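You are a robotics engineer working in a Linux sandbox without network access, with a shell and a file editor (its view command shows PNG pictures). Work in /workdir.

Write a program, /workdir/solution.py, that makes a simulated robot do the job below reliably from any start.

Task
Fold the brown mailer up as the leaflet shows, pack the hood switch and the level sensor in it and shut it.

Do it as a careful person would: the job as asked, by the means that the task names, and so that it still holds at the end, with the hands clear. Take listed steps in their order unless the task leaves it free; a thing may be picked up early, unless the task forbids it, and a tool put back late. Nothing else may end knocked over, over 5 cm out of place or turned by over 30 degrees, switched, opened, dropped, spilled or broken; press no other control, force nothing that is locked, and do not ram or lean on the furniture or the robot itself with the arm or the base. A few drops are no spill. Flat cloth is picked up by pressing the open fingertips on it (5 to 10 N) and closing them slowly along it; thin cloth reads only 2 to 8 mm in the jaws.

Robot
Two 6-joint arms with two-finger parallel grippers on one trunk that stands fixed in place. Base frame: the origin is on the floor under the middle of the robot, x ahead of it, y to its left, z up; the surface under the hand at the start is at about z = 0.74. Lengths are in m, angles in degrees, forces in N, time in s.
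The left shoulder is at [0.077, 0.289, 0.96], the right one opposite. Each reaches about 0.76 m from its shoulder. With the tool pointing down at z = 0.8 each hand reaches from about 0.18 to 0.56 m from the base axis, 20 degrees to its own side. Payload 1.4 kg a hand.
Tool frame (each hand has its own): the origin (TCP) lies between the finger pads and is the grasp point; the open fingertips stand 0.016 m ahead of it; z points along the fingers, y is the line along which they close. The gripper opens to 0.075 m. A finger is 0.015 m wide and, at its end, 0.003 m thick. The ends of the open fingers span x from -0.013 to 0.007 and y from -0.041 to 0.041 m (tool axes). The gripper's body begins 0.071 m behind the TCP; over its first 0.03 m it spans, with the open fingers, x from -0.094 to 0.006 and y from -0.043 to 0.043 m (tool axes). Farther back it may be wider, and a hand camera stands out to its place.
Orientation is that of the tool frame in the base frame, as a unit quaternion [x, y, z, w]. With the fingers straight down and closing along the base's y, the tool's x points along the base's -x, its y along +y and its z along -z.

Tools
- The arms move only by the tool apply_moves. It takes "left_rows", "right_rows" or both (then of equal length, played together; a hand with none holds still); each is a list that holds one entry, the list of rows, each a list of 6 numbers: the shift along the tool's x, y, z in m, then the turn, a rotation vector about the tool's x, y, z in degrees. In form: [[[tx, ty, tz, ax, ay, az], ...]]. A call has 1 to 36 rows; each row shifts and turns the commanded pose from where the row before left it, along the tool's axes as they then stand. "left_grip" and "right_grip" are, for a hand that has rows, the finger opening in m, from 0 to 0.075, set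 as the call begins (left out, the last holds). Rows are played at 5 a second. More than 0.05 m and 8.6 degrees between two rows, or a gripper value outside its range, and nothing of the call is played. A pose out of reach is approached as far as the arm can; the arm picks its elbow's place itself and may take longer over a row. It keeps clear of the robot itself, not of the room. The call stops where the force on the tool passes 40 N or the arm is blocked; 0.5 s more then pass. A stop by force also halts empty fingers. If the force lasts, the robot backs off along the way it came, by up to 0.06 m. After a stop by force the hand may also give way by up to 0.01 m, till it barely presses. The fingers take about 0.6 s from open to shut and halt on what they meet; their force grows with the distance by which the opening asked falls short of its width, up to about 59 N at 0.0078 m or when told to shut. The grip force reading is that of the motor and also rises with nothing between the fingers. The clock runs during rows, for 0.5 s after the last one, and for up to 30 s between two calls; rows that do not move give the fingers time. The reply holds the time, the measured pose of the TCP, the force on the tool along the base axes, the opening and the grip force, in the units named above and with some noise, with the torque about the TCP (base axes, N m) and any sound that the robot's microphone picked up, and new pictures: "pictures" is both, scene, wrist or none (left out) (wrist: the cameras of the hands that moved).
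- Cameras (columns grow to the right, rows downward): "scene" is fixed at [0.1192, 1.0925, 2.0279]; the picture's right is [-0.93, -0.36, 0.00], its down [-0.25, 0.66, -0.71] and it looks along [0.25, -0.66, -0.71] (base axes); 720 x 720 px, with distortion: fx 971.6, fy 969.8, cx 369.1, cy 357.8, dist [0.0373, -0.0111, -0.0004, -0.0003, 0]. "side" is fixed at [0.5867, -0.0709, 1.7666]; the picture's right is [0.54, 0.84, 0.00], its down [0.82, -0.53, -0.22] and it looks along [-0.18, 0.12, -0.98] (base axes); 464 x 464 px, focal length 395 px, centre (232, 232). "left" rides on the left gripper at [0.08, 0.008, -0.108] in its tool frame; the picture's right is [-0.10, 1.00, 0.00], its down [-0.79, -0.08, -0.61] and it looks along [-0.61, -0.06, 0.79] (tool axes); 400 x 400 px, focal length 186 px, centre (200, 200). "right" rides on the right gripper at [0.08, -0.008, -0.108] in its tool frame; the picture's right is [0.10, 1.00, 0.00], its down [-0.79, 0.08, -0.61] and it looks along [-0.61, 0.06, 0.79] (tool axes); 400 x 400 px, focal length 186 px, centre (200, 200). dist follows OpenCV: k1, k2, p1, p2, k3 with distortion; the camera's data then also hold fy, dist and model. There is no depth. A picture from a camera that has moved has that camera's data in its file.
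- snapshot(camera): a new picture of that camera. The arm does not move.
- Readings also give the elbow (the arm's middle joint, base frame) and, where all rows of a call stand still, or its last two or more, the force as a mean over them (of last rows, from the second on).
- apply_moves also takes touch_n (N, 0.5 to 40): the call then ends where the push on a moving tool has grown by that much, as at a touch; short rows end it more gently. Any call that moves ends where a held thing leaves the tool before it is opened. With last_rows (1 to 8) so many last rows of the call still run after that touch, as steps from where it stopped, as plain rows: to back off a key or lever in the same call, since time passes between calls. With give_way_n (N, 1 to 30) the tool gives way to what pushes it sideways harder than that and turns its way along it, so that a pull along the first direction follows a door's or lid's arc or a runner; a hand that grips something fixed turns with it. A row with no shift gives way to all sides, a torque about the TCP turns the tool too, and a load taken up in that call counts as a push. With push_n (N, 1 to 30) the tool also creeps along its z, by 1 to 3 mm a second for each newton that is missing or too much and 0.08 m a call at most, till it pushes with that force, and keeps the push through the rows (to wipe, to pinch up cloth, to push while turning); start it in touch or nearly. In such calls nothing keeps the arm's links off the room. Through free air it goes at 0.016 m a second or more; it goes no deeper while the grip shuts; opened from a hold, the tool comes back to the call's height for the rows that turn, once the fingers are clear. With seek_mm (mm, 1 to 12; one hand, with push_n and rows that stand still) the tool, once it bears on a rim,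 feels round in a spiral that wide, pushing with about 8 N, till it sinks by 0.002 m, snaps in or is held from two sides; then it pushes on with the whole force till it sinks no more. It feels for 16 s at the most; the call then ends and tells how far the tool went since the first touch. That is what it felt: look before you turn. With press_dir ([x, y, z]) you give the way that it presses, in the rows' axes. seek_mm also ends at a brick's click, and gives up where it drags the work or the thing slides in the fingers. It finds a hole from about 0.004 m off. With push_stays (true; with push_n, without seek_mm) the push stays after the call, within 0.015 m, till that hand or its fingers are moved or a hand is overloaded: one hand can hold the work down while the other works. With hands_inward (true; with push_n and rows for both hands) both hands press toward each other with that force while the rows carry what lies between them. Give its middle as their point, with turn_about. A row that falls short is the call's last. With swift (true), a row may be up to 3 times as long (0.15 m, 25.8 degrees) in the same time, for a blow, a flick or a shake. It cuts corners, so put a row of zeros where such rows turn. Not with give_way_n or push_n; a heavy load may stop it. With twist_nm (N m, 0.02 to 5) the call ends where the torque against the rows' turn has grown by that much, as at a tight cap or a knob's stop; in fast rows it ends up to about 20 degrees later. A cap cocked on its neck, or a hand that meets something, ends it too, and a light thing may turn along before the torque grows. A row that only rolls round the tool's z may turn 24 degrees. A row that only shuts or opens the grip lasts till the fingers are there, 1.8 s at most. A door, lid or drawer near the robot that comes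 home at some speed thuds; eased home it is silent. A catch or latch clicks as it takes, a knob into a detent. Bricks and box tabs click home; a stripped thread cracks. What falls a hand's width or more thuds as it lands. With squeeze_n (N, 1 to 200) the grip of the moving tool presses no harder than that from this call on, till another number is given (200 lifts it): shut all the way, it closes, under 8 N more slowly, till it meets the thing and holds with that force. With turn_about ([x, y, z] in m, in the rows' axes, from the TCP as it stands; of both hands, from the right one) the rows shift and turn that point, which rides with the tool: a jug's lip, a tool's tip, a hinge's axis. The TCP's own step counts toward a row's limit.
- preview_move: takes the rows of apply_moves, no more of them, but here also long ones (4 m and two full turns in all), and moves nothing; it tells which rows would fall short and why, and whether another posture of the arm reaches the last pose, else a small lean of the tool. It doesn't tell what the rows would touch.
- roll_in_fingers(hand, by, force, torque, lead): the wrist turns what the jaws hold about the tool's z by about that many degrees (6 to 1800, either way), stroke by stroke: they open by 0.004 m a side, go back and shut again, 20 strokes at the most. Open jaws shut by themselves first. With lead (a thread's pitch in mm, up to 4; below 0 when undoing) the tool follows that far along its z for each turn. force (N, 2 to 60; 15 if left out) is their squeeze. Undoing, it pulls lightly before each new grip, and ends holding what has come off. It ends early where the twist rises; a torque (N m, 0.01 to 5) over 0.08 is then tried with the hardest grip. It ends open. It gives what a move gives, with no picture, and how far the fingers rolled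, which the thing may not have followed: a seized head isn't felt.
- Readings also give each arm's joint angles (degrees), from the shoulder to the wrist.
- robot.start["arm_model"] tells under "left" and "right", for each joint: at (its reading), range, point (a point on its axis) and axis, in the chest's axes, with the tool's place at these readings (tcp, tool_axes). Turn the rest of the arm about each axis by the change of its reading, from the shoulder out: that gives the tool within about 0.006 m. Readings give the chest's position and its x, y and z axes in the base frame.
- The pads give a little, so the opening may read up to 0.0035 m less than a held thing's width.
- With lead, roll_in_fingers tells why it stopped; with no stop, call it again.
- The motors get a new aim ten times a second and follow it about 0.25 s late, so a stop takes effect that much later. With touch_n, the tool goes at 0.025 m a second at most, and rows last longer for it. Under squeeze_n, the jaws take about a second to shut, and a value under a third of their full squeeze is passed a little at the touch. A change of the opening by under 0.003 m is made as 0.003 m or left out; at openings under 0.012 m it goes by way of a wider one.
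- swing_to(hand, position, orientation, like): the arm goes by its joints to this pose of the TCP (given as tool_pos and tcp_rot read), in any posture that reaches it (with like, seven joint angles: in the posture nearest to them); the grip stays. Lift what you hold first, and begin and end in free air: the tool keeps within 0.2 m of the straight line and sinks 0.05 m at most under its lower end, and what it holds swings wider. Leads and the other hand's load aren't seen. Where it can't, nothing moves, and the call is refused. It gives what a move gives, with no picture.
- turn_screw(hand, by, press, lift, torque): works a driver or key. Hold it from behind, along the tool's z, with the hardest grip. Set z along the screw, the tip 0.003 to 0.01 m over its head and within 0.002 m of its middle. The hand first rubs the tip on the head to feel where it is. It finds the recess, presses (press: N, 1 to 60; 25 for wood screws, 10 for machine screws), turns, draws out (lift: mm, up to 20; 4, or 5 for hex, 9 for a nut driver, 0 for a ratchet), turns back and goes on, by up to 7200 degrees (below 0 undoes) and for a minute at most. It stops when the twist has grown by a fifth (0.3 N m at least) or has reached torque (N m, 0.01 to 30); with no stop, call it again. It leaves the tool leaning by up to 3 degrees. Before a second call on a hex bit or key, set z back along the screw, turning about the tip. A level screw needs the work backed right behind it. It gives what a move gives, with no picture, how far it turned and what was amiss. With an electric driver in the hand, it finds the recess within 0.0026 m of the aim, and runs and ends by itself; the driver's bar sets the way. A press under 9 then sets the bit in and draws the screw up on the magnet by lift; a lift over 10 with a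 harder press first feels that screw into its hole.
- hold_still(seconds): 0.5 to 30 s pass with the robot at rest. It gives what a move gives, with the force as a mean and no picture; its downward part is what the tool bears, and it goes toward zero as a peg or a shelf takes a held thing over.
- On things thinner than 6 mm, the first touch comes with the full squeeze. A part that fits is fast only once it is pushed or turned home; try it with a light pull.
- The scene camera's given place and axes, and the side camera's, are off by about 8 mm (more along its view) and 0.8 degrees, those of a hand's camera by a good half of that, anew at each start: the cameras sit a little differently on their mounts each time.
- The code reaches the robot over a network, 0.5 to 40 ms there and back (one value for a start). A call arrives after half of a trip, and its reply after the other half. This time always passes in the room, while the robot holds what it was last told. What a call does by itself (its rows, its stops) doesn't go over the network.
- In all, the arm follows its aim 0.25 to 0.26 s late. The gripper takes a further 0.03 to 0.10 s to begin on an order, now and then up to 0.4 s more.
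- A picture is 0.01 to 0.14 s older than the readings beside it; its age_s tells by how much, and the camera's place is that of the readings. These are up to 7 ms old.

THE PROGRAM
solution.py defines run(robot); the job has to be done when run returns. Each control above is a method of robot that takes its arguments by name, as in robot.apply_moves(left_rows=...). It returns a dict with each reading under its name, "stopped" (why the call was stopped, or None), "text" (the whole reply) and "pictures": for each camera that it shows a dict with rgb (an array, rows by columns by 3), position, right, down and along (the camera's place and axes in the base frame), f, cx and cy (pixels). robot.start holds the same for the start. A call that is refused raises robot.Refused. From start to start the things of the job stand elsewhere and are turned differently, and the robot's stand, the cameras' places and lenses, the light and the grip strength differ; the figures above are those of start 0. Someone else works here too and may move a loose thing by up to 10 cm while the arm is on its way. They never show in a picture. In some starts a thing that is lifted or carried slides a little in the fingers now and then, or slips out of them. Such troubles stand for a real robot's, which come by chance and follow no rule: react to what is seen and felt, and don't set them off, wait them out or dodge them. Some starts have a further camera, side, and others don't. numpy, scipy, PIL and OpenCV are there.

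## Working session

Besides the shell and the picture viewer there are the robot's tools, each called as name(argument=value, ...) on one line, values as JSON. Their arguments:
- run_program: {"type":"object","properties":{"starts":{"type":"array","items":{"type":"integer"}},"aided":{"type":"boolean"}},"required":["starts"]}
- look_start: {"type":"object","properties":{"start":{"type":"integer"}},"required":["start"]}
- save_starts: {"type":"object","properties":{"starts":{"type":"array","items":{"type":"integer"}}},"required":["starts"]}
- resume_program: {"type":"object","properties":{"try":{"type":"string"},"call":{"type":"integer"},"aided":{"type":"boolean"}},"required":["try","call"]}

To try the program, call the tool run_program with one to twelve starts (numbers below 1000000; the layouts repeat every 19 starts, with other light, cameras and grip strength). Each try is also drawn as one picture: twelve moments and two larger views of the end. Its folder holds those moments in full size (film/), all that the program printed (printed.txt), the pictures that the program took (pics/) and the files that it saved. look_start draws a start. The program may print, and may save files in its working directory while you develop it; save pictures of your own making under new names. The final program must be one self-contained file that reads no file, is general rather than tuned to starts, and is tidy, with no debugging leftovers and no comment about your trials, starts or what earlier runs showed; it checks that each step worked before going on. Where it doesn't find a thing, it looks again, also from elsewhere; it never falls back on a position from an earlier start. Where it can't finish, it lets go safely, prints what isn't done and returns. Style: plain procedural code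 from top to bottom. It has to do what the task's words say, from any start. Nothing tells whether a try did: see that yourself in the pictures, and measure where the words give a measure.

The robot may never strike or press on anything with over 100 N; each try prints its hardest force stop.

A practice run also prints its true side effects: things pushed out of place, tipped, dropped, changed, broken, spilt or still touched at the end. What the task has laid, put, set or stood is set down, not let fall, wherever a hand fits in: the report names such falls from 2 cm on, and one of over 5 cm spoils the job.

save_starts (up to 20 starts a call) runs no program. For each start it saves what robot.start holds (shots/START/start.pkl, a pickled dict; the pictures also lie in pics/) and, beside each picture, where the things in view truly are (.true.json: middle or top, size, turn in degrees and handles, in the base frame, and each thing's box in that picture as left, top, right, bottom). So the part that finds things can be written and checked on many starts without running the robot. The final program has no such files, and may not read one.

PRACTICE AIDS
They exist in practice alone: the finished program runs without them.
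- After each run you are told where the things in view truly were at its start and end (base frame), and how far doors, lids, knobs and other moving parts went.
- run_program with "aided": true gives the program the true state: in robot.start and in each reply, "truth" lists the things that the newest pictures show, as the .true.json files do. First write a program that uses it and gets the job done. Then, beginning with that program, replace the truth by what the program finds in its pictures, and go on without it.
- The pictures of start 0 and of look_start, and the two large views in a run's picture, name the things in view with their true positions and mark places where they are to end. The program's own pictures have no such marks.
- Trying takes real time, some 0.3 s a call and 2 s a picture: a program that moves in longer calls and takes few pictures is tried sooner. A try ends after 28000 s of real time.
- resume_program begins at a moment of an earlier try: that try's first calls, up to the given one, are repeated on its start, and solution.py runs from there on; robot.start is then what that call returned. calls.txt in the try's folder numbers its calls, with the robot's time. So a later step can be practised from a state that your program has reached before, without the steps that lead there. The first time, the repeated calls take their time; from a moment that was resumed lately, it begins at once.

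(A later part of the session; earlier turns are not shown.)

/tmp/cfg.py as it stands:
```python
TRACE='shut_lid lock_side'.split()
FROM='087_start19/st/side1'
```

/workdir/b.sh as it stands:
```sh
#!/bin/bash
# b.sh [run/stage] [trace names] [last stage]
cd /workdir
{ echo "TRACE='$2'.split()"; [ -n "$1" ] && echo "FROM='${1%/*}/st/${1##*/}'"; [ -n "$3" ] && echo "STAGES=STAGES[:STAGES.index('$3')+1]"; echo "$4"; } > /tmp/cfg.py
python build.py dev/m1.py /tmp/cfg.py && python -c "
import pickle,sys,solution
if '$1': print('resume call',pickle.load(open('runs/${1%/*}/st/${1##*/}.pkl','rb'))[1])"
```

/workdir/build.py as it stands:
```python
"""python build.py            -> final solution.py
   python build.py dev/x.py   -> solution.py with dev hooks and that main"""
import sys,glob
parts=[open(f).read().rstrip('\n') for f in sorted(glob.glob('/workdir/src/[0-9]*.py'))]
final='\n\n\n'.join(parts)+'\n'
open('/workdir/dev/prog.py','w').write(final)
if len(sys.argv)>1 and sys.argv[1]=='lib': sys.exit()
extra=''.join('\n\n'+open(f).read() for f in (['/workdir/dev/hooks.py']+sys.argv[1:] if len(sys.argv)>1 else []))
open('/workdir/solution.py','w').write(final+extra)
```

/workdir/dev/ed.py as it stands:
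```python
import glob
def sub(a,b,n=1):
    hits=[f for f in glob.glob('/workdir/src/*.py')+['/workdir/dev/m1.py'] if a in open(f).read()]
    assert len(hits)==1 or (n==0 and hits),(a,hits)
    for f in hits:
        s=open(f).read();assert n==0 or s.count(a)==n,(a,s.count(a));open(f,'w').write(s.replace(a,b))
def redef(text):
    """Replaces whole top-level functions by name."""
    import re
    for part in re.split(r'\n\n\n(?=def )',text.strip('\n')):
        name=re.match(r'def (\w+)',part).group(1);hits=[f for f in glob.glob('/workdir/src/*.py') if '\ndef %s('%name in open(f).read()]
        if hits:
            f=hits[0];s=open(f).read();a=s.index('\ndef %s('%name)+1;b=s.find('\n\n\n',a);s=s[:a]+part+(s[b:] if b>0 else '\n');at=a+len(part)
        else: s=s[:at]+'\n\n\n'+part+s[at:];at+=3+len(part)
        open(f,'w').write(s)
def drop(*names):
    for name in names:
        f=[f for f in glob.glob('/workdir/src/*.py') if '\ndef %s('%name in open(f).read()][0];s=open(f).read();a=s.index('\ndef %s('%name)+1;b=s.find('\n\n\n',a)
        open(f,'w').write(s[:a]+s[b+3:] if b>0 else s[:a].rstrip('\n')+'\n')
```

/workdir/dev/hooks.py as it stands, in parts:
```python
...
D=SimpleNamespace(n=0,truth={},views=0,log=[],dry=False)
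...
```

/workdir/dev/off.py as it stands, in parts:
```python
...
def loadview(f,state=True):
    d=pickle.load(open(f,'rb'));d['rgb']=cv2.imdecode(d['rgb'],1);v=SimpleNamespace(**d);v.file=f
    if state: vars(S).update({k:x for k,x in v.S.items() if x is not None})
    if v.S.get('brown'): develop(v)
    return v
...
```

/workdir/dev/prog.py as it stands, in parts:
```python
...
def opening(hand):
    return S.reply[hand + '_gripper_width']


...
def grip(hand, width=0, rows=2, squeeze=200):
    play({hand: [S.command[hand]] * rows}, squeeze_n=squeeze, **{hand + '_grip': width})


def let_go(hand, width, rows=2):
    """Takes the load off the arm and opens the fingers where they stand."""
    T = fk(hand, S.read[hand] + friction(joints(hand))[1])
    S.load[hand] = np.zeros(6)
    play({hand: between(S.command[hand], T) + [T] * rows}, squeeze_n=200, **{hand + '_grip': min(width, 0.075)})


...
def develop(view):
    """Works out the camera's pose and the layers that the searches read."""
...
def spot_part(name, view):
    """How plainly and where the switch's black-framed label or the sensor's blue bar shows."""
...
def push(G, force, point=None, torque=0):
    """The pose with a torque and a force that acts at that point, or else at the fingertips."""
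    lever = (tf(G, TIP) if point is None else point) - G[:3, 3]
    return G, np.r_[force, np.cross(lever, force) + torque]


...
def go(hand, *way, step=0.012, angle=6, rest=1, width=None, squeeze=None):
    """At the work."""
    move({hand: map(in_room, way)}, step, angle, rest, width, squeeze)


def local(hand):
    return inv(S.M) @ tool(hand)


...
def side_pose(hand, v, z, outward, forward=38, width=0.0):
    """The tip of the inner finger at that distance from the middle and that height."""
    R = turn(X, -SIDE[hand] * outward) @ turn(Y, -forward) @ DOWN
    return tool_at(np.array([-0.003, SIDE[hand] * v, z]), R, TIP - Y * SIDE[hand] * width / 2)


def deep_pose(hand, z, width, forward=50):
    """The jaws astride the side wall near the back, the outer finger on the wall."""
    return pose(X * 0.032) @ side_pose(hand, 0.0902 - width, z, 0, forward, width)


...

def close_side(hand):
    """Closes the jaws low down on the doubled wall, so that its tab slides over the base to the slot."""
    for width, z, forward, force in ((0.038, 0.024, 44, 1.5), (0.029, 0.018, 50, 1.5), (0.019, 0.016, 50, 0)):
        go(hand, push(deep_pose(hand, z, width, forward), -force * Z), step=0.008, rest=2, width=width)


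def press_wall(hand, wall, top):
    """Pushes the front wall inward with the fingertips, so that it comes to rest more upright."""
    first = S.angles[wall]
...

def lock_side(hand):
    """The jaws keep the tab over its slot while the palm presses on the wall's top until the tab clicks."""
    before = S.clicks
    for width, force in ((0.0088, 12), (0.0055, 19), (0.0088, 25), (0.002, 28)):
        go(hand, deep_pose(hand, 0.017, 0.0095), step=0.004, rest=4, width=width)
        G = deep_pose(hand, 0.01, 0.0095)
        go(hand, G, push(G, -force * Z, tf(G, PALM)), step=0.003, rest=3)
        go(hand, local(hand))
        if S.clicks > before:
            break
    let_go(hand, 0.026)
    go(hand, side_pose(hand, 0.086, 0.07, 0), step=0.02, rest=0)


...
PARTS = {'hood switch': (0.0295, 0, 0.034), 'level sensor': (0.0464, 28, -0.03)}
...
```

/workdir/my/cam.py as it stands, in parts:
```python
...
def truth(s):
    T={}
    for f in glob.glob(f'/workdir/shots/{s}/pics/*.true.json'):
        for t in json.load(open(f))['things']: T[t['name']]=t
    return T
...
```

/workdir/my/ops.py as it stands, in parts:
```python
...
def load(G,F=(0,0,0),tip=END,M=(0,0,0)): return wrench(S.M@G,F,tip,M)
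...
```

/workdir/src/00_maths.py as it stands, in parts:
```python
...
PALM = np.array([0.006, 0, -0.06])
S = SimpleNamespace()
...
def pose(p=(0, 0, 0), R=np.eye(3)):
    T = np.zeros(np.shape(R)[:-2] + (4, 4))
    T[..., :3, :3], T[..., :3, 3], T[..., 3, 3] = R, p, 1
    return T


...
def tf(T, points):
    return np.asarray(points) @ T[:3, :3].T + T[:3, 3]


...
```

resume_program(try="077_start19", call=168, aided=true)

```text
start 19: the program ran to its end; ended at 379 s after 51 calls; force stops 0; side effects: returns box lid is still touched; returns box left dust is still touched; picture: runs/089_start19/film.png
truly, at the start (base frame, m): brown mailer middle [0.441, -0.029, 0.741], turned -88.0 degrees; hood switch middle [0.491, 0.303, 0.748], turned -63.0 degrees; brown mailer inside top [0.445, -0.029, 0.743], turned -88.0 degrees; level sensor middle [0.547, -0.329, 0.748], turned -83.0 degrees; brown mailer left front ear middle [0.363, 0.074, 0.741], turned to -0.0 degrees (shut 90.0, open 0.0); brown mailer front wall middle [0.365, -0.032, 0.741], turned to 0.0 degrees (shut 90.0, open 0.0); brown mailer left wall top middle [0.437, 0.117, 0.741], turned to -0.0 degrees (shut 90.0, open 0.0); brown mailer left outer wall middle [0.438, 0.087, 0.741], turned to -0.0 degrees (shut 90.0, open 0.0); brown mailer left inner wall middle [0.436, 0.147, 0.741], turned to -0.0 degrees (shut 90.0, open 0.0); brown mailer left back ear middle [0.513, 0.079, 0.741], turned to 0.0 degrees (shut 90.0, open 0.0); brown mailer right front ear middle [0.37, -0.138, 0.741], turned to -0.0 degrees (shut 90.0, open 0.0); brown mailer back wall middle [0.518, -0.027, 0.741], turned to -0.0 degrees (shut 90.0, open 0.0); brown mailer right inner wall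 middle [0.447, -0.206, 0.741], turned to -0.0 degrees (shut 90.0, open 0.0); brown mailer right outer wall middle [0.445, -0.145, 0.741], turned to -0.0 degrees (shut 90.0, open 0.0); brown mailer left lid wing middle [0.59, 0.072, 0.741], turned to 0.0 degrees (shut 90.0, open 0.0); brown mailer right wall top middle [0.446, -0.176, 0.741], turned to -0.0 degrees (shut 90.0, open 0.0)
truly, at the end (base frame, m): brown mailer middle [0.43, 0.032, 0.742], turned -79.0 degrees; hood switch middle [0.488, 0.481, 0.748], turned -5.0 degrees; brown mailer inside top [0.434, 0.033, 0.743], turned -79.0 degrees; level sensor middle [0.515, -0.481, 0.748], turned -143.0 degrees; brown mailer left lid wing middle [0.456, 0.136, 0.844], turned to 0.0 degrees (shut 90.0, open 0.0); brown mailer left back ear middle [0.441, 0.118, 0.767], turned to 97.4 degrees (shut 90.0, open 0.0); brown mailer lid middle [0.475, 0.041, 0.844], turned to 1.2 degrees (shut 90.0, open 0.0); brown mailer left front ear middle [0.385, 0.111, 0.769], turned to 87.4 degrees (shut 90.0, open 0.0); brown mailer back wall middle [0.477, 0.041, 0.769], turned to 91.4 degrees (shut 90.0, open 0.0); brown mailer left outer wall middle [0.408, 0.146, 0.742], turned to 1.0 degrees (shut 90.0, open 0.0); brown mailer left wall top middle [0.402, 0.176, 0.742], turned to -0.0 degrees (shut 90.0, open 0.0); brown mailer tuck flap middle [0.472, 0.04, 0.915], turned to -0.0 degrees (shut 90.0, open 0.0); brown mailer right lid wing middle [0.493, -0.054, 0.844], turned to 1.0 degrees (shut 90.0, open 0.0); brown mailer left inner wall middle [0.396, 0.206, 0.743], turned to -0.1 degrees (shut 90.0, open 0.0); brown mailer front wall middle [0.38, 0.022, 0.769], turned to 86.9 degrees (shut 90.0, open 0.0);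 brown mailer right wall top middle [0.446, -0.052, 0.797], turned to 75.9 degrees (shut 90.0, open 0.0)
truly, parts that move: brown mailer left front ear turns from 90 (shut) to 0 (open) degrees: -0 at the start, -0 to 87.5 on the way, 87.4 at the end; brown mailer front wall turns from 90 (shut) to 0 (open) degrees: 0 at the start, 0 to 92.9 on the way, 86.9 at the end; brown mailer left wall top turns from 90 (shut) to 0 (open) degrees: -0 at the start, -0 to -0 on the way, -0 at the end; brown mailer left outer wall turns from 90 (shut) to 0 (open) degrees: -0 at the start, -0 to 1 on the way, 1 at the end; brown mailer left inner wall turns from 90 (shut) to 0 (open) degrees: -0 at the start, -0.1 to -0 on the way, -0.1 at the end; brown mailer left back ear turns from 90 (shut) to 0 (open) degrees: 0 at the start, 0 to 97.5 on the way, 97.4 at the end; brown mailer right front ear turns from 90 (shut) to 0 (open) degrees: -0 at the start, -0 to 94.7 on the way, 89.4 at the end; brown mailer back wall turns from 90 (shut) to 0 (open) degrees: -0 at the start, -0 to 92.9 on the way, 91.4 at the end
#176 319s F 0.83 [429 24 9] e[-1 2 0.5] F=87/88 B=87/86 lfe=87/87 lbe=98/98 lw=-3/-2 rfe=92/91 rbe=98/92
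#182 330s  0.57 [427 26 11] e[-2 0 -0.3] B=93/92 lid=-2/-2 ro=8/6 rt=4/5 ri=4/4
  #190 r [18 -91 15] w9.4/3 F 7 6 -4  lid=1 lw=1 rfe=90 rbe=90 ro=90 rt=69 ri=111
  #192 r [18 -91 8] w9.4/3 F 0 3 14  rt=77 ri=104
  #194 r [19 -90 10] w9.4/4 F 2 2 4 
  #196 r [19 -90 11] w8.7/35 F 6 5 -3 
  #198 r [16 -91 5] w8.7/35 F -5 2 24 
  #200 r [19 -90 10] w8.7/35 F -5 0 10 
  #202 r [21 -90 13] w8.6/59 F 0 3 -6  B=91
  #204 r [12 -93 1] w8.5/59 F -4 3 25 
  #206 r [21 -90 12] w8.5/59 F -7 -2 9 
  #208 r [22 -90 14] w8.5/59 F -1 2 -7 
  #210 r [12 -93 0] w8.5/59 F 0 4 27 
  #212 r [21 -90 12] w8.5/59 F -5 -1 6 
  #214 r [22 -101 13] [22 -74 13] w26.5/0 F 0 0 -1 
  #216 r [-5 -101 72] [-5 -75 72] w26.5/0 F -1 0 -6 
#219 379s  0.78 [430 32 11] e[-3 -0 0.3] ri=103/90
TROUBLE side1 side
```

```bash
cd /workdir; PYTHONPATH=dev python - <<'E'
from ed import *
redef('''def lock_side(hand, clicks):
    """The jaws loosely keep the tab over its slot while the palm presses on the wall's top until the tab clicks."""
    G = deep_pose(hand, 0.013, 0.0095)
    for width, force in ((0.0088, 18), (0.014, 24), (0.0072, 27), (0.014, 29)):
        go(hand, pose(Z * 0.006) @ G, step=0.004, rest=4, width=width)
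        go(hand, G, push(G, -force * Z, tf(G, PALM)), step=0.003, rest=4)
        go(hand, local(hand))
        if S.clicks > clicks:
            break
    let_go(hand, 0.026)
    go(hand, side_pose(hand, 0.086, 0.07, 0), step=0.02, rest=0)
''')
sub("lock_side(hand)","lock_side(hand, before)")
sub("width, forward=50):","width, forward=53):")
sub("(0.019, 0.016, 50, 0)","(0.019, 0.016, 53, 0)")
E
./b.sh 087_start19/side1 "shut_lid lock_side" "" ""
```

```text
resume call 168
```

resume_program(try="077_start19", call=168, aided=true)

```text
start 19: the program ran to its end; ended at 664 s after 266 calls; force stops 0; side effects: none; picture: runs/090_start19/film.png
truly, at the start (base frame, m): brown mailer middle [0.441, -0.029, 0.741], turned -88.0 degrees; hood switch middle [0.491, 0.303, 0.748], turned -63.0 degrees; brown mailer inside top [0.445, -0.029, 0.743], turned -88.0 degrees; level sensor middle [0.547, -0.329, 0.748], turned -83.0 degrees; brown mailer left front ear middle [0.363, 0.074, 0.741], turned to -0.0 degrees (shut 90.0, open 0.0); brown mailer front wall middle [0.365, -0.032, 0.741], turned to 0.0 degrees (shut 90.0, open 0.0); brown mailer left wall top middle [0.437, 0.117, 0.741], turned to -0.0 degrees (shut 90.0, open 0.0); brown mailer left outer wall middle [0.438, 0.087, 0.741], turned to -0.0 degrees (shut 90.0, open 0.0); brown mailer left inner wall middle [0.436, 0.147, 0.741], turned to -0.0 degrees (shut 90.0, open 0.0); brown mailer left back ear middle [0.513, 0.079, 0.741], turned to 0.0 degrees (shut 90.0, open 0.0); brown mailer right front ear middle [0.37, -0.138, 0.741], turned to -0.0 degrees (shut 90.0, open 0.0); brown mailer back wall middle [0.518, -0.027, 0.741], turned to -0.0 degrees (shut 90.0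, open 0.0); brown mailer right inner wall middle [0.447, -0.206, 0.741], turned to -0.0 degrees (shut 90.0, open 0.0); brown mailer right outer wall middle [0.445, -0.145, 0.741], turned to -0.0 degrees (shut 90.0, open 0.0); brown mailer left lid wing middle [0.59, 0.072, 0.741], turned to 0.0 degrees (shut 90.0, open 0.0); brown mailer right wall top middle [0.446, -0.176, 0.741], turned to -0.0 degrees (shut 90.0, open 0.0)
truly, at the end (base frame, m): brown mailer middle [0.397, 0.037, 0.741], turned -108.0 degrees; hood switch middle [0.419, 0.085, 0.751], turned -19.0 degrees; brown mailer inside top [0.401, 0.036, 0.743], turned -108.0 degrees; brown mailer right wall top middle [0.372, -0.044, 0.797], turned to 82.4 degrees (shut 90.0, open 0.0); brown mailer left wall top middle [0.423, 0.119, 0.797], turned to 89.3 degrees (shut 90.0, open 0.0); brown mailer right outer wall middle [0.371, -0.047, 0.769], turned to 89.5 degrees (shut 90.0, open 0.0); brown mailer right lid wing middle [0.375, -0.036, 0.774], turned to 90.4 degrees (shut 90.0, open 0.0); brown mailer right inner wall middle [0.373, -0.04, 0.771], turned to 96.8 degrees (shut 90.0, open 0.0); brown mailer right front ear middle [0.345, -0.035, 0.768], turned to 89.4 degrees (shut 90.0, open 0.0); brown mailer right back ear middle [0.398, -0.052, 0.767], turned to 89.4 degrees (shut 90.0, open 0.0); brown mailer left outer wall middle [0.424, 0.122, 0.769], turned to 89.5 degrees (shut 90.0, open 0.0); brown mailer left front ear middle [0.396, 0.127, 0.768], turned to 89.4 degrees (shut 90.0, open 0.0); brown mailer left lid wing middle [0.422, 0.11, 0.774], turned to 90.1 degrees (shut 90.0, open 0.0); brown mailer left inner wall middle [0.422, 0.115, 0.77], turned to 89.9 degrees (shut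 90.0, open 0.0); brown mailer left back ear middle [0.449, 0.11, 0.767], turned to 89.4 degrees (shut 90.0, open 0.0); brown mailer lid middle [0.398, 0.037, 0.794], turned to 91.5 degrees (shut 90.0, open 0.0)
truly, parts that move: brown mailer left front ear turns from 90 (shut) to 0 (open) degrees: -0 at the start, -0 to 90.2 on the way, 89.4 at the end; brown mailer front wall turns from 90 (shut) to 0 (open) degrees: 0 at the start, 0 to 92.9 on the way, 89.1 at the end; brown mailer left wall top turns from 90 (shut) to 0 (open) degrees: -0 at the start, -0 to 99.1 on the way, 89.3 at the end; brown mailer left outer wall turns from 90 (shut) to 0 (open) degrees: -0 at the start, -0 to 90.5 on the way, 89.5 at the end; brown mailer left inner wall turns from 90 (shut) to 0 (open) degrees: -0 at the start, -0.1 to 111.2 on the way, 89.9 at the end; brown mailer left back ear turns from 90 (shut) to 0 (open) degrees: 0 at the start, 0 to 97.5 on the way, 89.4 at the end; brown mailer right front ear turns from 90 (shut) to 0 (open) degrees: -0 at the start, -0 to 91.5 on the way, 89.4 at the end; brown mailer back wall turns from 90 (shut) to 0 (open) degrees: -0 at the start, -0 to 92.9 on the way, 91.3 at the end
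7
  #211 r [-4 -94 75] [-4 -68 75] w26.3/0 F -2 0 -5 
#214 372s  0.59 [427 26 12] e[-3 0 -1.0] ri=97/90
#220 379s B 0.79 [427 26 11] e[-1 -0 0.1] lw=-10/-10
#228 389s  0.78 [426 -41 -3] e[0 -4 0.2] lid=-2/-1
#234 400s  0.68 [426 -46 -4] e[-3 2 0.4] lid=1/1 lo=7/8 lt=4/4 li=4/3
  #243 l [16 83 10] w9.2/7 F 3 -8 -7  lfe=90 lbe=90 lo=90 lt=69 li=111
  #245 l [15 84 7] w9.4/7 F -9 2 24  lt=79 li=101
  #247 l [16 83 9] w9.4/7 F -10 4 8 
  #249 l [24 80 19] [24 94 19] w14.3/0 F 0 -1 -5 click lt=81 li=98
  #251 l [16 83 2] [16 98 3] w14.3/0 F -3 0 26  lt=90 li=90
  #253 l [23 79 12] [22 93 11] w14.4/1 F -2 -1 9 
  #255 l [24 73 12] [23 100 12] w26.4/0 F 0 0 -1 
  #257 l [-2 69 76] [-2 95 76] w26.4/0 F -2 1 -5 
#260 434s  0.63 [427 -46 -5] e[-3 1 -0.3]
#266 440s  0.84 [427 -46 -5] e[-1 2 0.1]
#281 471s  0.83 [427 -46 -5] e[-1 -0 -0.2]
hood switch [ 8. 39. 11.]
#296 498s  0.85 [426 -47 -4] e[-1 0 0.5]
level sensor [  4. -28.  11.]
#299 502s  0.84 [426 -47 -4] e[-0 -0 0.2]
#307 511s  0.77 [433 -32 7] e[-2 -1 0.2]
#317 525s tuck 0.75 [431 -31 8] e[-1 -1 -0.1] tuck=25/25
#328 539s tuck 0.85 [405 -19 9] e[1 -3 0.5] lid=-1/-1 tuck=61/61
#338 552s lw 0.77 [404 -23 9] e[1 -4 0.6] lw=23/25
#354 571s lw 0.74 [404 -25 9] e[1 -4 0.6] lw=90/90
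#360 576s  0.84 [405 -25 9] e[-1 2 0.2]
#368 589s  0.81 [407 38 -15] e[-3 2 0.3]
#378 602s rw 0.80 [405 37 -16] e[-0 2 -0.1] rw=25/24
#394 621s rw 0.78 [405 37 -16] e[-3 3 0.2] rw=90/90
  #397 r [66 -25 189] [22 -25 188] w43.9/0 F -7 -7 -2 
  #399 r [57 -28 141] [13 -28 141] w44.1/0 F -1 0 8  lid=5 tuck=111
  #401 r [46 -26 136] [16 -26 136] w29.3/1 F 7 5 3  lid=3 tuck=121
  #403 r [21 -25 131] [-7 -25 121] w29.3/1 F 4 4 3  lid=19 tuck=123
  #405 l [-29 82 41] w9.0/33 F 5 -2 -6 
  #407 l [-29 75 42] [-29 101 42] w26.0/0 F 2 -2 -2 
  #409 l [-39 199 103] [-40 225 103] w26.0/0 F 1 -2 -6 
  #411 r [-5 -24 117] [-28 -24 99] w29.5/2 F 0 0 8  lid=39
  #413 r [-17 -25 104] [-39 -25 86] w29.5/2 F 2 0 8  lid=52 tuck=112
  #415 r [-26 -24 88] [-49 -24 70] w29.3/1 F 1 0 7  lid=66 tuck=105
  #417 r [-22 -24 86] [-60 -23 67] w42.4/1 F 0 -2 -2 
  #419 r [-23 -24 65] [-65 -25 57] w42.3/0 F -3 -7 3  lid=84 tuck=95
  #421 r [-24 -25 56] [-66 -25 55] w42.3/0 F -5 -6 5  lid=92 tuck=88
  #423 r [-24 -25 56] [-66 -26 55] w42.3/0 F 1 6 3 
  #425 r [-26 -28 53] [-69 -29 53] w42.4/1 F 2 8 8 
  #428 r [-25 -26 114] [-67 -27 114] w42.3/0 F -1 0 -6 
#431 659s lid,tuck 0.85 [397 37 -17] e[-1 -1 0.0] lid=92/84
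#434 664s lid 0.86 [397 37 -17] e[-1 -1 -0.0] lid=92/84
```

View /workdir/runs/090_start19/film.png

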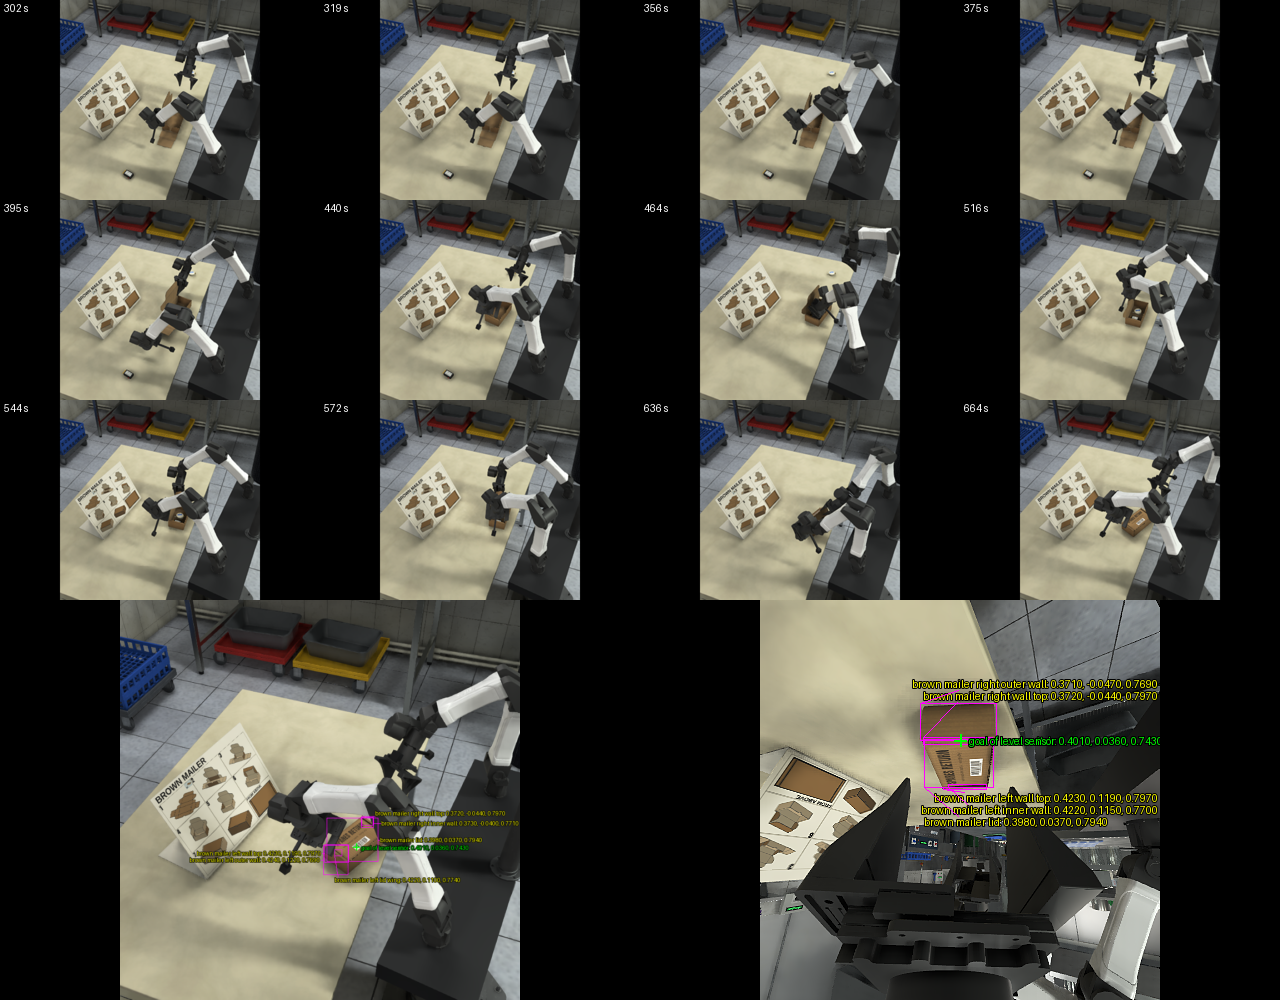

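```bash
cd /workdir; sed -n 3,13p runs/090_start19/printed.txt | cut -c1-140; sed -n 75,260p src/30_sight.py
```

```text
  #191 r [17 -90 11] [17 -76 11] w13.8/34 F 4 5 -5  lid=0 rbe=93 rw=-2 ro=90 rt=71 ri=103
  #193 r [15 -90 5] [15 -76 5] w13.3/32 F -6 -1 29 
  #195 r [17 -90 10] [17 -77 10] w13.1/30 F -8 -1 12 
  #197 r [18 -91 12] [18 -77 12] w14.7/3 F 1 2 -1  rfe=89 rbe=89
  #199 r [12 -92 1] [12 -77 1] w15.0/5 F -8 -1 30 
  #201 r [18 -91 11] [18 -76 11] w15.0/4 F -11 -2 13 
  #203 r [18 -91 12] w9.0/12 F -2 1 -2  ri=110
  #205 r [9 -90 -1] w9.4/14 F -6 -3 29 click rt=81 ri=99
  #207 r [17 -91 10] w9.4/14 F -8 -4 10 
  #209 r [17 -100 10] [18 -74 10] w26.3/0 F -1 0 0  ri=97
  #211 r [-4 -94 75] [-4 -68 75] w26.3/0 F -2 0 -5 
    middle, spread = np.array(middle), np.array(spread)
    tries = dice.uniform(-1, 1, (count, len(middle)))
    for width in (0.12, 0.07, 0.04, 0.02, 0.01):
        best = tries[np.argsort(-score(middle + spread * tries))[:10]]
        tries = np.vstack([best, *np.clip(best + width * dice.normal(size=(count // 100,) + best.shape), -1, 1)])
    scores = score(middle + spread * tries)
    return middle + spread * tries[scores.argmax()], scores.max()


def placed(tries, points):
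    """The points of a thing that stands on the table at each x, y, yaw."""
    T = on_table(*tries.T)
    return points @ T[:, :3, :3].transpose(0, 2, 1) + T[:, None, :3, 3]


# ---------------------------------------------------------------- seeing the mailer

def blank_map():
    """Which panel lies at each mm of the flat blank."""
    ids = np.full((512, 512), 255, np.uint8)
    for i, name in enumerate(NAMES):
        cv2.fillPoly(ids, [np.int32(np.round(OUTLINES[name][:, 1::-1] * 1000)) + 256], i)
    return ids


def rim_samples():
    """Points along all outlines: the panel, the point and the outward direction."""
    rows = []
    for i, corners in enumerate(OUTLINES.values()):
        following = np.roll(corners, -1, 0)
        up = Z * np.sign(np.cross(corners, following)[:, 2].sum())
        for a, b in zip(corners, following):
            n = int(np.linalg.norm(b - a) / 0.005)
            rows += [(i, a + (b - a) * (k + 0.5) / n, np.cross(unit(b - a), up)) for k in range(n)]
    return [np.array(column) for column in zip(*rows)]


def hangs_on(name, other):
    return name is not None and (name == other or hangs_on(PANELS[name][0], other))


BLANK = blank_map()
RIM_PANEL, RIM_POINT, RIM_OUT = rim_samples()
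HANGS = np.array([[hangs_on(name, other) for other in NAMES] for name in NAMES])


def frames_of(M, angles):
    frames = {None: M}
    for name in NAMES:
        frames[name] = frames[PANELS[name][0]] @ about(*HINGES[name], angles[name])
    return np.array([frames[name] for name in NAMES])


def hits(view, frames, places):
    """The depth at which the ray of each pixel first meets card, and the panel that it meets."""
    start = np.einsum('pji,pj->pi', frames[:, :3, :3], view.pose[:3, 3] - frames[:, :3, 3])[:, None]
    way = rays(view, places) @ frames[:, :3, :3]
    depth = (MID - start[..., 2]) / (way[..., 2] + 1e-9)
    spot = np.int32(np.clip((start + depth[..., None] * way)[..., :2] * 1000 + 256.5, 0, 511))
    depth[(BLANK[spot[..., 0], spot[..., 1]] != np.arange(len(NAMES))[:, None]) | (depth < 0)] = np.inf
    return depth.min(0), depth.argmin(0)


def outline(view, frames):
    """The edges that should show: panel, point, pixel, direction across, and whether other card lies behind."""
    T = frames[RIM_PANEL]
    point = np.einsum('nij,nj->ni', T[:, :3, :3], RIM_POINT) + T[:, :3, 3]
    out, face = np.einsum('nij,nj->ni', T[:, :3, :3], RIM_OUT), T[:, :3, 2]
    sight = point - view.pose[:3, 3]
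    inside = point - 0.0015 * out
    seen = hits(view, frames, pixels(view, inside))[0] > tf(inv(view.pose), inside)[:, 2] - 0.002
    point = point - MID * face * np.sign((sight * face).sum(1) * (sight * out).sum(1))[:, None]
    place = pixels(view, point)
    across = unit(pixels(view, point + 0.001 * np.cross(out, face)) - place)[:, ::-1] * [1, -1]
    across *= np.sign((across * (pixels(view, point + 0.001 * out) - place)).sum(1))[:, None]
    depth, behind = hits(view, frames, place + 3 * across)
    backed = np.isfinite(depth)
    rise = (rays(view, place + 3 * across) * np.minimum(depth, 9)[:, None] - sight) * face
    seen &= ~backed | (abs(rise.sum(1)) > 0.004) | (abs((frames[behind, :3, 2] * face).sum(1)) < 0.9)
    seen &= sample(view.clear, place + np.array([-2, 3])[:, None, None] * across).min(0) > 0.9
    return SimpleNamespace(panel=RIM_PANEL[seen], point=point[seen], place=place[seen], across=across[seen],
                           backed=backed[seen])


def edge_profiles(view, edges, reach):
    """How much the picture looks like each edge, from 0 to 1, at every half pixel across it."""
    steps = np.arange(-reach - 2.5, reach + 2.6, 0.5)
    places = edges.place[:, None] + steps[:, None] * edges.across[:, None]
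    along = (edges.across[:, ::-1] * [1, -1])[:, None]
    layers = cv2.merge([view.card, view.pale, view.light])
    card, pale, light = sum(sample(layers, places + k * along, np.nan) for k in (-1.5, 0, 1.5)).transpose(2, 0, 1) / 3
    border = (pale[:, 7:-3] - pale[:, 3:-7]) / np.exp(light[:, 10:]) * 9 * np.clip(card[:, :-10] - card[:, 10:], 0, 1)
    shade = abs(light[:, 7:-3] - light[:, 3:-7]) * 9 * np.clip(np.minimum(card[:, :-10], card[:, 10:]) + 0.5, 0, 1)
    strength = np.maximum(border, shade * edges.backed[:, None])
    return steps[5:-5], np.nan_to_num(strength)


def measure(view, edges, reach):
    """Offsets in pixels from the edges to where they show, their weights, and their leverage on a twist."""
    steps, strength = edge_profiles(view, edges, np.ceil(np.max(reach)) + 1)
    before, at, after = strength[:, :-2], strength[:, 1:-1], strength[:, 2:]
    merit = np.tanh(at) * (at >= before) * (at > after) * np.clip(1 - (steps[1:-1] / (np.c_[reach] + 1)) ** 2, 0, 1)
    best = np.arange(len(merit)), merit.argmax(1)
    before, at, after = before[best], at[best], after[best]
    offset = steps[1:-1][best[1]] + np.clip(0.25 * (after - before) / np.maximum(2 * at - before - after, 1e-6), -1, 1)
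    weight = np.tanh(at) ** 2 * (merit[best] > 0.1) * np.where(edges.backed, 0.3, 1)
    slope = np.stack([((pixels(view, edges.point + 1e-5 * e) - edges.place) * edges.across).sum(1) * 1e5
                      for e in np.eye(3)], 1)
    return offset, weight, np.c_[slope, np.cross(edges.point, slope)]


def twists(point, axes):
    """One column for a degree about each axis."""
    axes = np.atleast_2d(axes)
    return np.radians(np.c_[np.cross(point, axes), axes]).T


def loose(point, shift, angle):
    return np.c_[np.eye(6, 3) * shift, twists(point, np.eye(3)) * angle]


def solve(views, parts, gone, scale):
    """Robust step of unknowns, counted in their own doubts, that have gone so far already.

    Each view gives (slopes, offsets, weights, leverage), and its camera may be slightly off.
    """
    wobble = block_diag(*[part[3] @ loose(view.pose[:3, 3], 0.0005, 0.09) for view, part in zip(views, parts)])
    slopes, offset, weight = [np.concatenate([part[k] for part in parts]) for k in range(3)]
    slopes = np.c_[slopes, wobble]
    gone, step = np.r_[gone, np.zeros(wobble.shape[1])], np.zeros(slopes.shape[1])
    for width in scale * np.array([4, 3, 2, 1.5, 1, 1]):
        pull = slopes.T * weight / (width ** 2 + (offset - slopes @ step) ** 2) / 4
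        step = np.linalg.solve(pull @ slopes + np.eye(len(step)), pull @ offset - gone)
    return step[:-wobble.shape[1]], (abs(offset - slopes @ step) < 1.5) & (weight > 0.05)


def find_mailer(views, spread):
    """Where the mailer, in the shape that it should have, covers the most card and the least of other things."""
    frames, parts = frames_of(S.M, S.angles), []
    for view in views:
        places = np.stack(np.meshgrid(*[np.arange(-200, 900, 9.0)] * 2), -1).reshape(-1, 2)
        depth = hits(view, frames, places)[0]
        some = np.flatnonzero(np.isfinite(depth))
        some = some[::len(some) // 200 + 1]
        if len(some):
            points = view.pose[:3, 3] + rays(view, places[some]) * depth[some, None]
            parts.append((view, tf(inv(S.M), points), depth[some] ** 2 / (depth[some] ** 2).sum()))

    def score(tries):
        covered = [sample(view.card, pixels(view, placed(tries, points))) @ share for view, points, share in parts]
        return sum(covered, np.zeros(len(tries))) / len(views)

    best, covered = search(score, spot_of(S.M), spread)
    return on_table(*best), covered


def fit(views, doubts, reaches):
    """Fits the mailer's place and hinges to its edges, within these doubts; tells what share of them fits."""
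    sizes = np.r_[0.01, 0.01, 3, [doubts.get(name, 2) for name in NAMES]]
    gone = np.zeros(len(sizes))
    for reach in reaches:
        frames, parts, used = frames_of(S.M, S.angles), [], []
        swings = [twists(tf(T, point), T[:3, :3] @ axis) for (point, axis), T in zip(HINGES.values(), frames)]
        moves = np.hstack([loose(S.M[:3, 3], 1, 1)[:, [0, 1, 5]]] + swings) * sizes
        for view in views:
            edges = outline(view, frames)
            if len(edges.panel):
                offset, weight, leverage = measure(view, edges, reach)
                follows = np.c_[np.ones((len(offset), 3)), HANGS[edges.panel]]
                parts.append((leverage @ moves * follows, offset, weight, leverage))
                used.append(view)
        if not used:
            return 0
        step, fits = solve(used, parts, gone, reach / 6)
        gone += step
        S.M = on_table(*(spot_of(S.M) + (step * sizes)[:3]))
        S.angles = {name: S.angles[name] + change for name, change in zip(NAMES, (step * sizes)[3:])}
    return fits.mean()
```

```bash
cd /workdir; PYTHONPATH=dev python - <<'E'
from ed import *
redef('''def close_side(hand):
    """Closes the jaws low down on the doubled wall, so that its tab slides over the base to the slot."""
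    for width, z, force in ((0.038, 0.024, 1.5), (0.029, 0.017, 1.5), (0.019, 0.014, 0), (0.0088, 0.014, 0)):
        go(hand, push(deep_pose(hand, z, width, 44), -force * Z), step=0.008, rest=3, width=width)
    if opening(hand) > 0.0102:
        for width in (0, 0.014):
            grip(hand, width, 4)
''')
sub("width, forward=53):","width, forward=52):")
E
cat >> dev/hooks.py <<'E'
_print=print
def print(*a):
    if D.dry or not hasattr(S,'robot'): return _print(*a)
    with open('log.txt','a') as f: _print(*a,file=f)
E
cat >> dev/m1.py <<'E'
_run=run
def run(robot):
    try: _run(robot)
    finally:
        if not D.dry: _print(open('log.txt').read().split('\n')[-2][:200])
E
cat > /tmp/a.py <<'E'
exec(open('dev/off.py').read())
for r in ('077_start13','077_start17'):
    print(open('runs/%s/printed.txt'%r).read()[-200:])
    for f in sorted(glob.glob('runs/%s/v/*.pkl'%r))[6:10]:
        d=pickle.load(open('runs/%s/st/aside.pkl'%r,'rb'))[0];vars(S).update(d);v=loadview(f);develop(v)
        print(v.n,*['%.2f %.0f'%(p,1000*np.linalg.norm(T[:2,3]-v.truth[k]['centre'][:2])) for k in PARTS for p,T in [spot_part(k,v)]],sep=' | ')
E
python /tmp/a.py; ./b.sh "" "lock_side shut_lid"
```

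```text
#9 6s survey 0.00 [340 -37 -3] e[-0 -5 -0.1]
TROUBLE aside the hood switch was not found
Traceback (most recent call last):
  File "/tmp/a.py", line 6, in <module>
    print(v.n,*['%.2f %.0f'%(p,1000*np.linalg.norm(T[:2,3]-v.truth[k]['centre'][:2])) for k in PARTS for p,T in [spot_part(k,v)]],sep=' | ')
    ~~~~~^^^^^^^^^^^^^^^^^^^^^^^^^^^^^^^^^^^^^^^^^^^^^^^^^^^^^^^^^^^^^^^^^^^^^^^^^^^^^^^^^^^^^^^^^^^^^^^^^^^^^^^^^^^^^^^^^^^^^^^^^^^^^^^^^^^
TypeError: print() got an unexpected keyword argument 'sep'
```

```bash
cd /workdir; sed -i "s/^def print(\*a):/def print(*a,**k):/;s/return _print(\*a)/return _print(*a,**k)/;s/_print(\*a,file=f)/_print(*a,file=f,**k)/" dev/hooks.py; python /tmp/a.py; sed -n '/^def spot_part/,$p' src/45_room.py;  ./b.sh "" "lock_side shut_lid"
```

```text
#9 6s survey 0.00 [340 -37 -3] e[-0 -5 -0.1]
TROUBLE aside the hood switch was not found

11 | 1.02 6 | 0.16 588
13 | 0.76 8 | 0.62 9
15 | 1.03 9 | 0.16 591
17 | 1.02 7 | 0.16 588
#9 6s survey 0.00 [246 59 10] e[-1 0 0.2]
TROUBLE aside the hood switch was not found

11 | 0.12 574 | 1.03 8
13 | -0.01 503 | 0.86 8
15 | 0.13 481 | 1.37 8
17 | 0.00 613 | 0.23 453
def spot_part(name, view):
    """How plainly and where the switch's black-framed label or the sensor's blue bar shows."""
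    dark = name == 'hood switch'
    layer = view.light if dark else 2.5 * np.minimum(view.hue, S.brown[view.camera] - 0.4)
    if not dark:
        layer = np.where(view.light > np.median(view.light) - 0.6, layer, layer.max())

    def contrast(tries):
        def level(length, width, caution=0):
            values = sample(layer, pixels(view, placed(tries, ring(length, width))))
            return values.mean(1) + caution * values.std(1)

        if dark:
            return np.minimum(level(0.029, 0.013, -1), level(0.08, 0.065) + 0.1) - level(0.044, 0.027, 0.6)
        return level(0.034, 0.018) - level(0.021, 0.006)

    grid = table_grid(np.arange(0.12, 0.8, 0.003), np.arange(-0.7, 0.7, 0.003), 0.016)
    places = pixels(view, grid)
    usable = (sample(view.clear, places) > 0.9) & (table_room(grid) > 0.008) & (leaflet_room(grid) > 0)
    seen = sample(layer, places)
    mark = np.float32(np.clip(np.median(np.r_[seen[usable], 0]) - seen - (0.5 if dark else 0.1), 0, 1) * usable)
    mark = cv2.GaussianBlur(mark, (0, 0), 5 if dark else 2) - cv2.GaussianBlur(mark, (0, 0), 12)
    mark *= cv2.erode(np.uint8(usable), np.ones((9, 9))) / np.linalg.norm(grid - view.pose[:3, 3], axis=-1)
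    finds = []
    for _ in range(4):
        p = grid.reshape(-1, 3)[mark.argmax()]
        finds.append(search(contrast, np.r_[p[:2], 0], (0.025, 0.025, 100), 1500))
        mark[np.linalg.norm(grid - p, axis=-1) < 0.05] = -1
    best, plain = max(finds, key=lambda find: find[1])
    return plain, on_table(*best)
```

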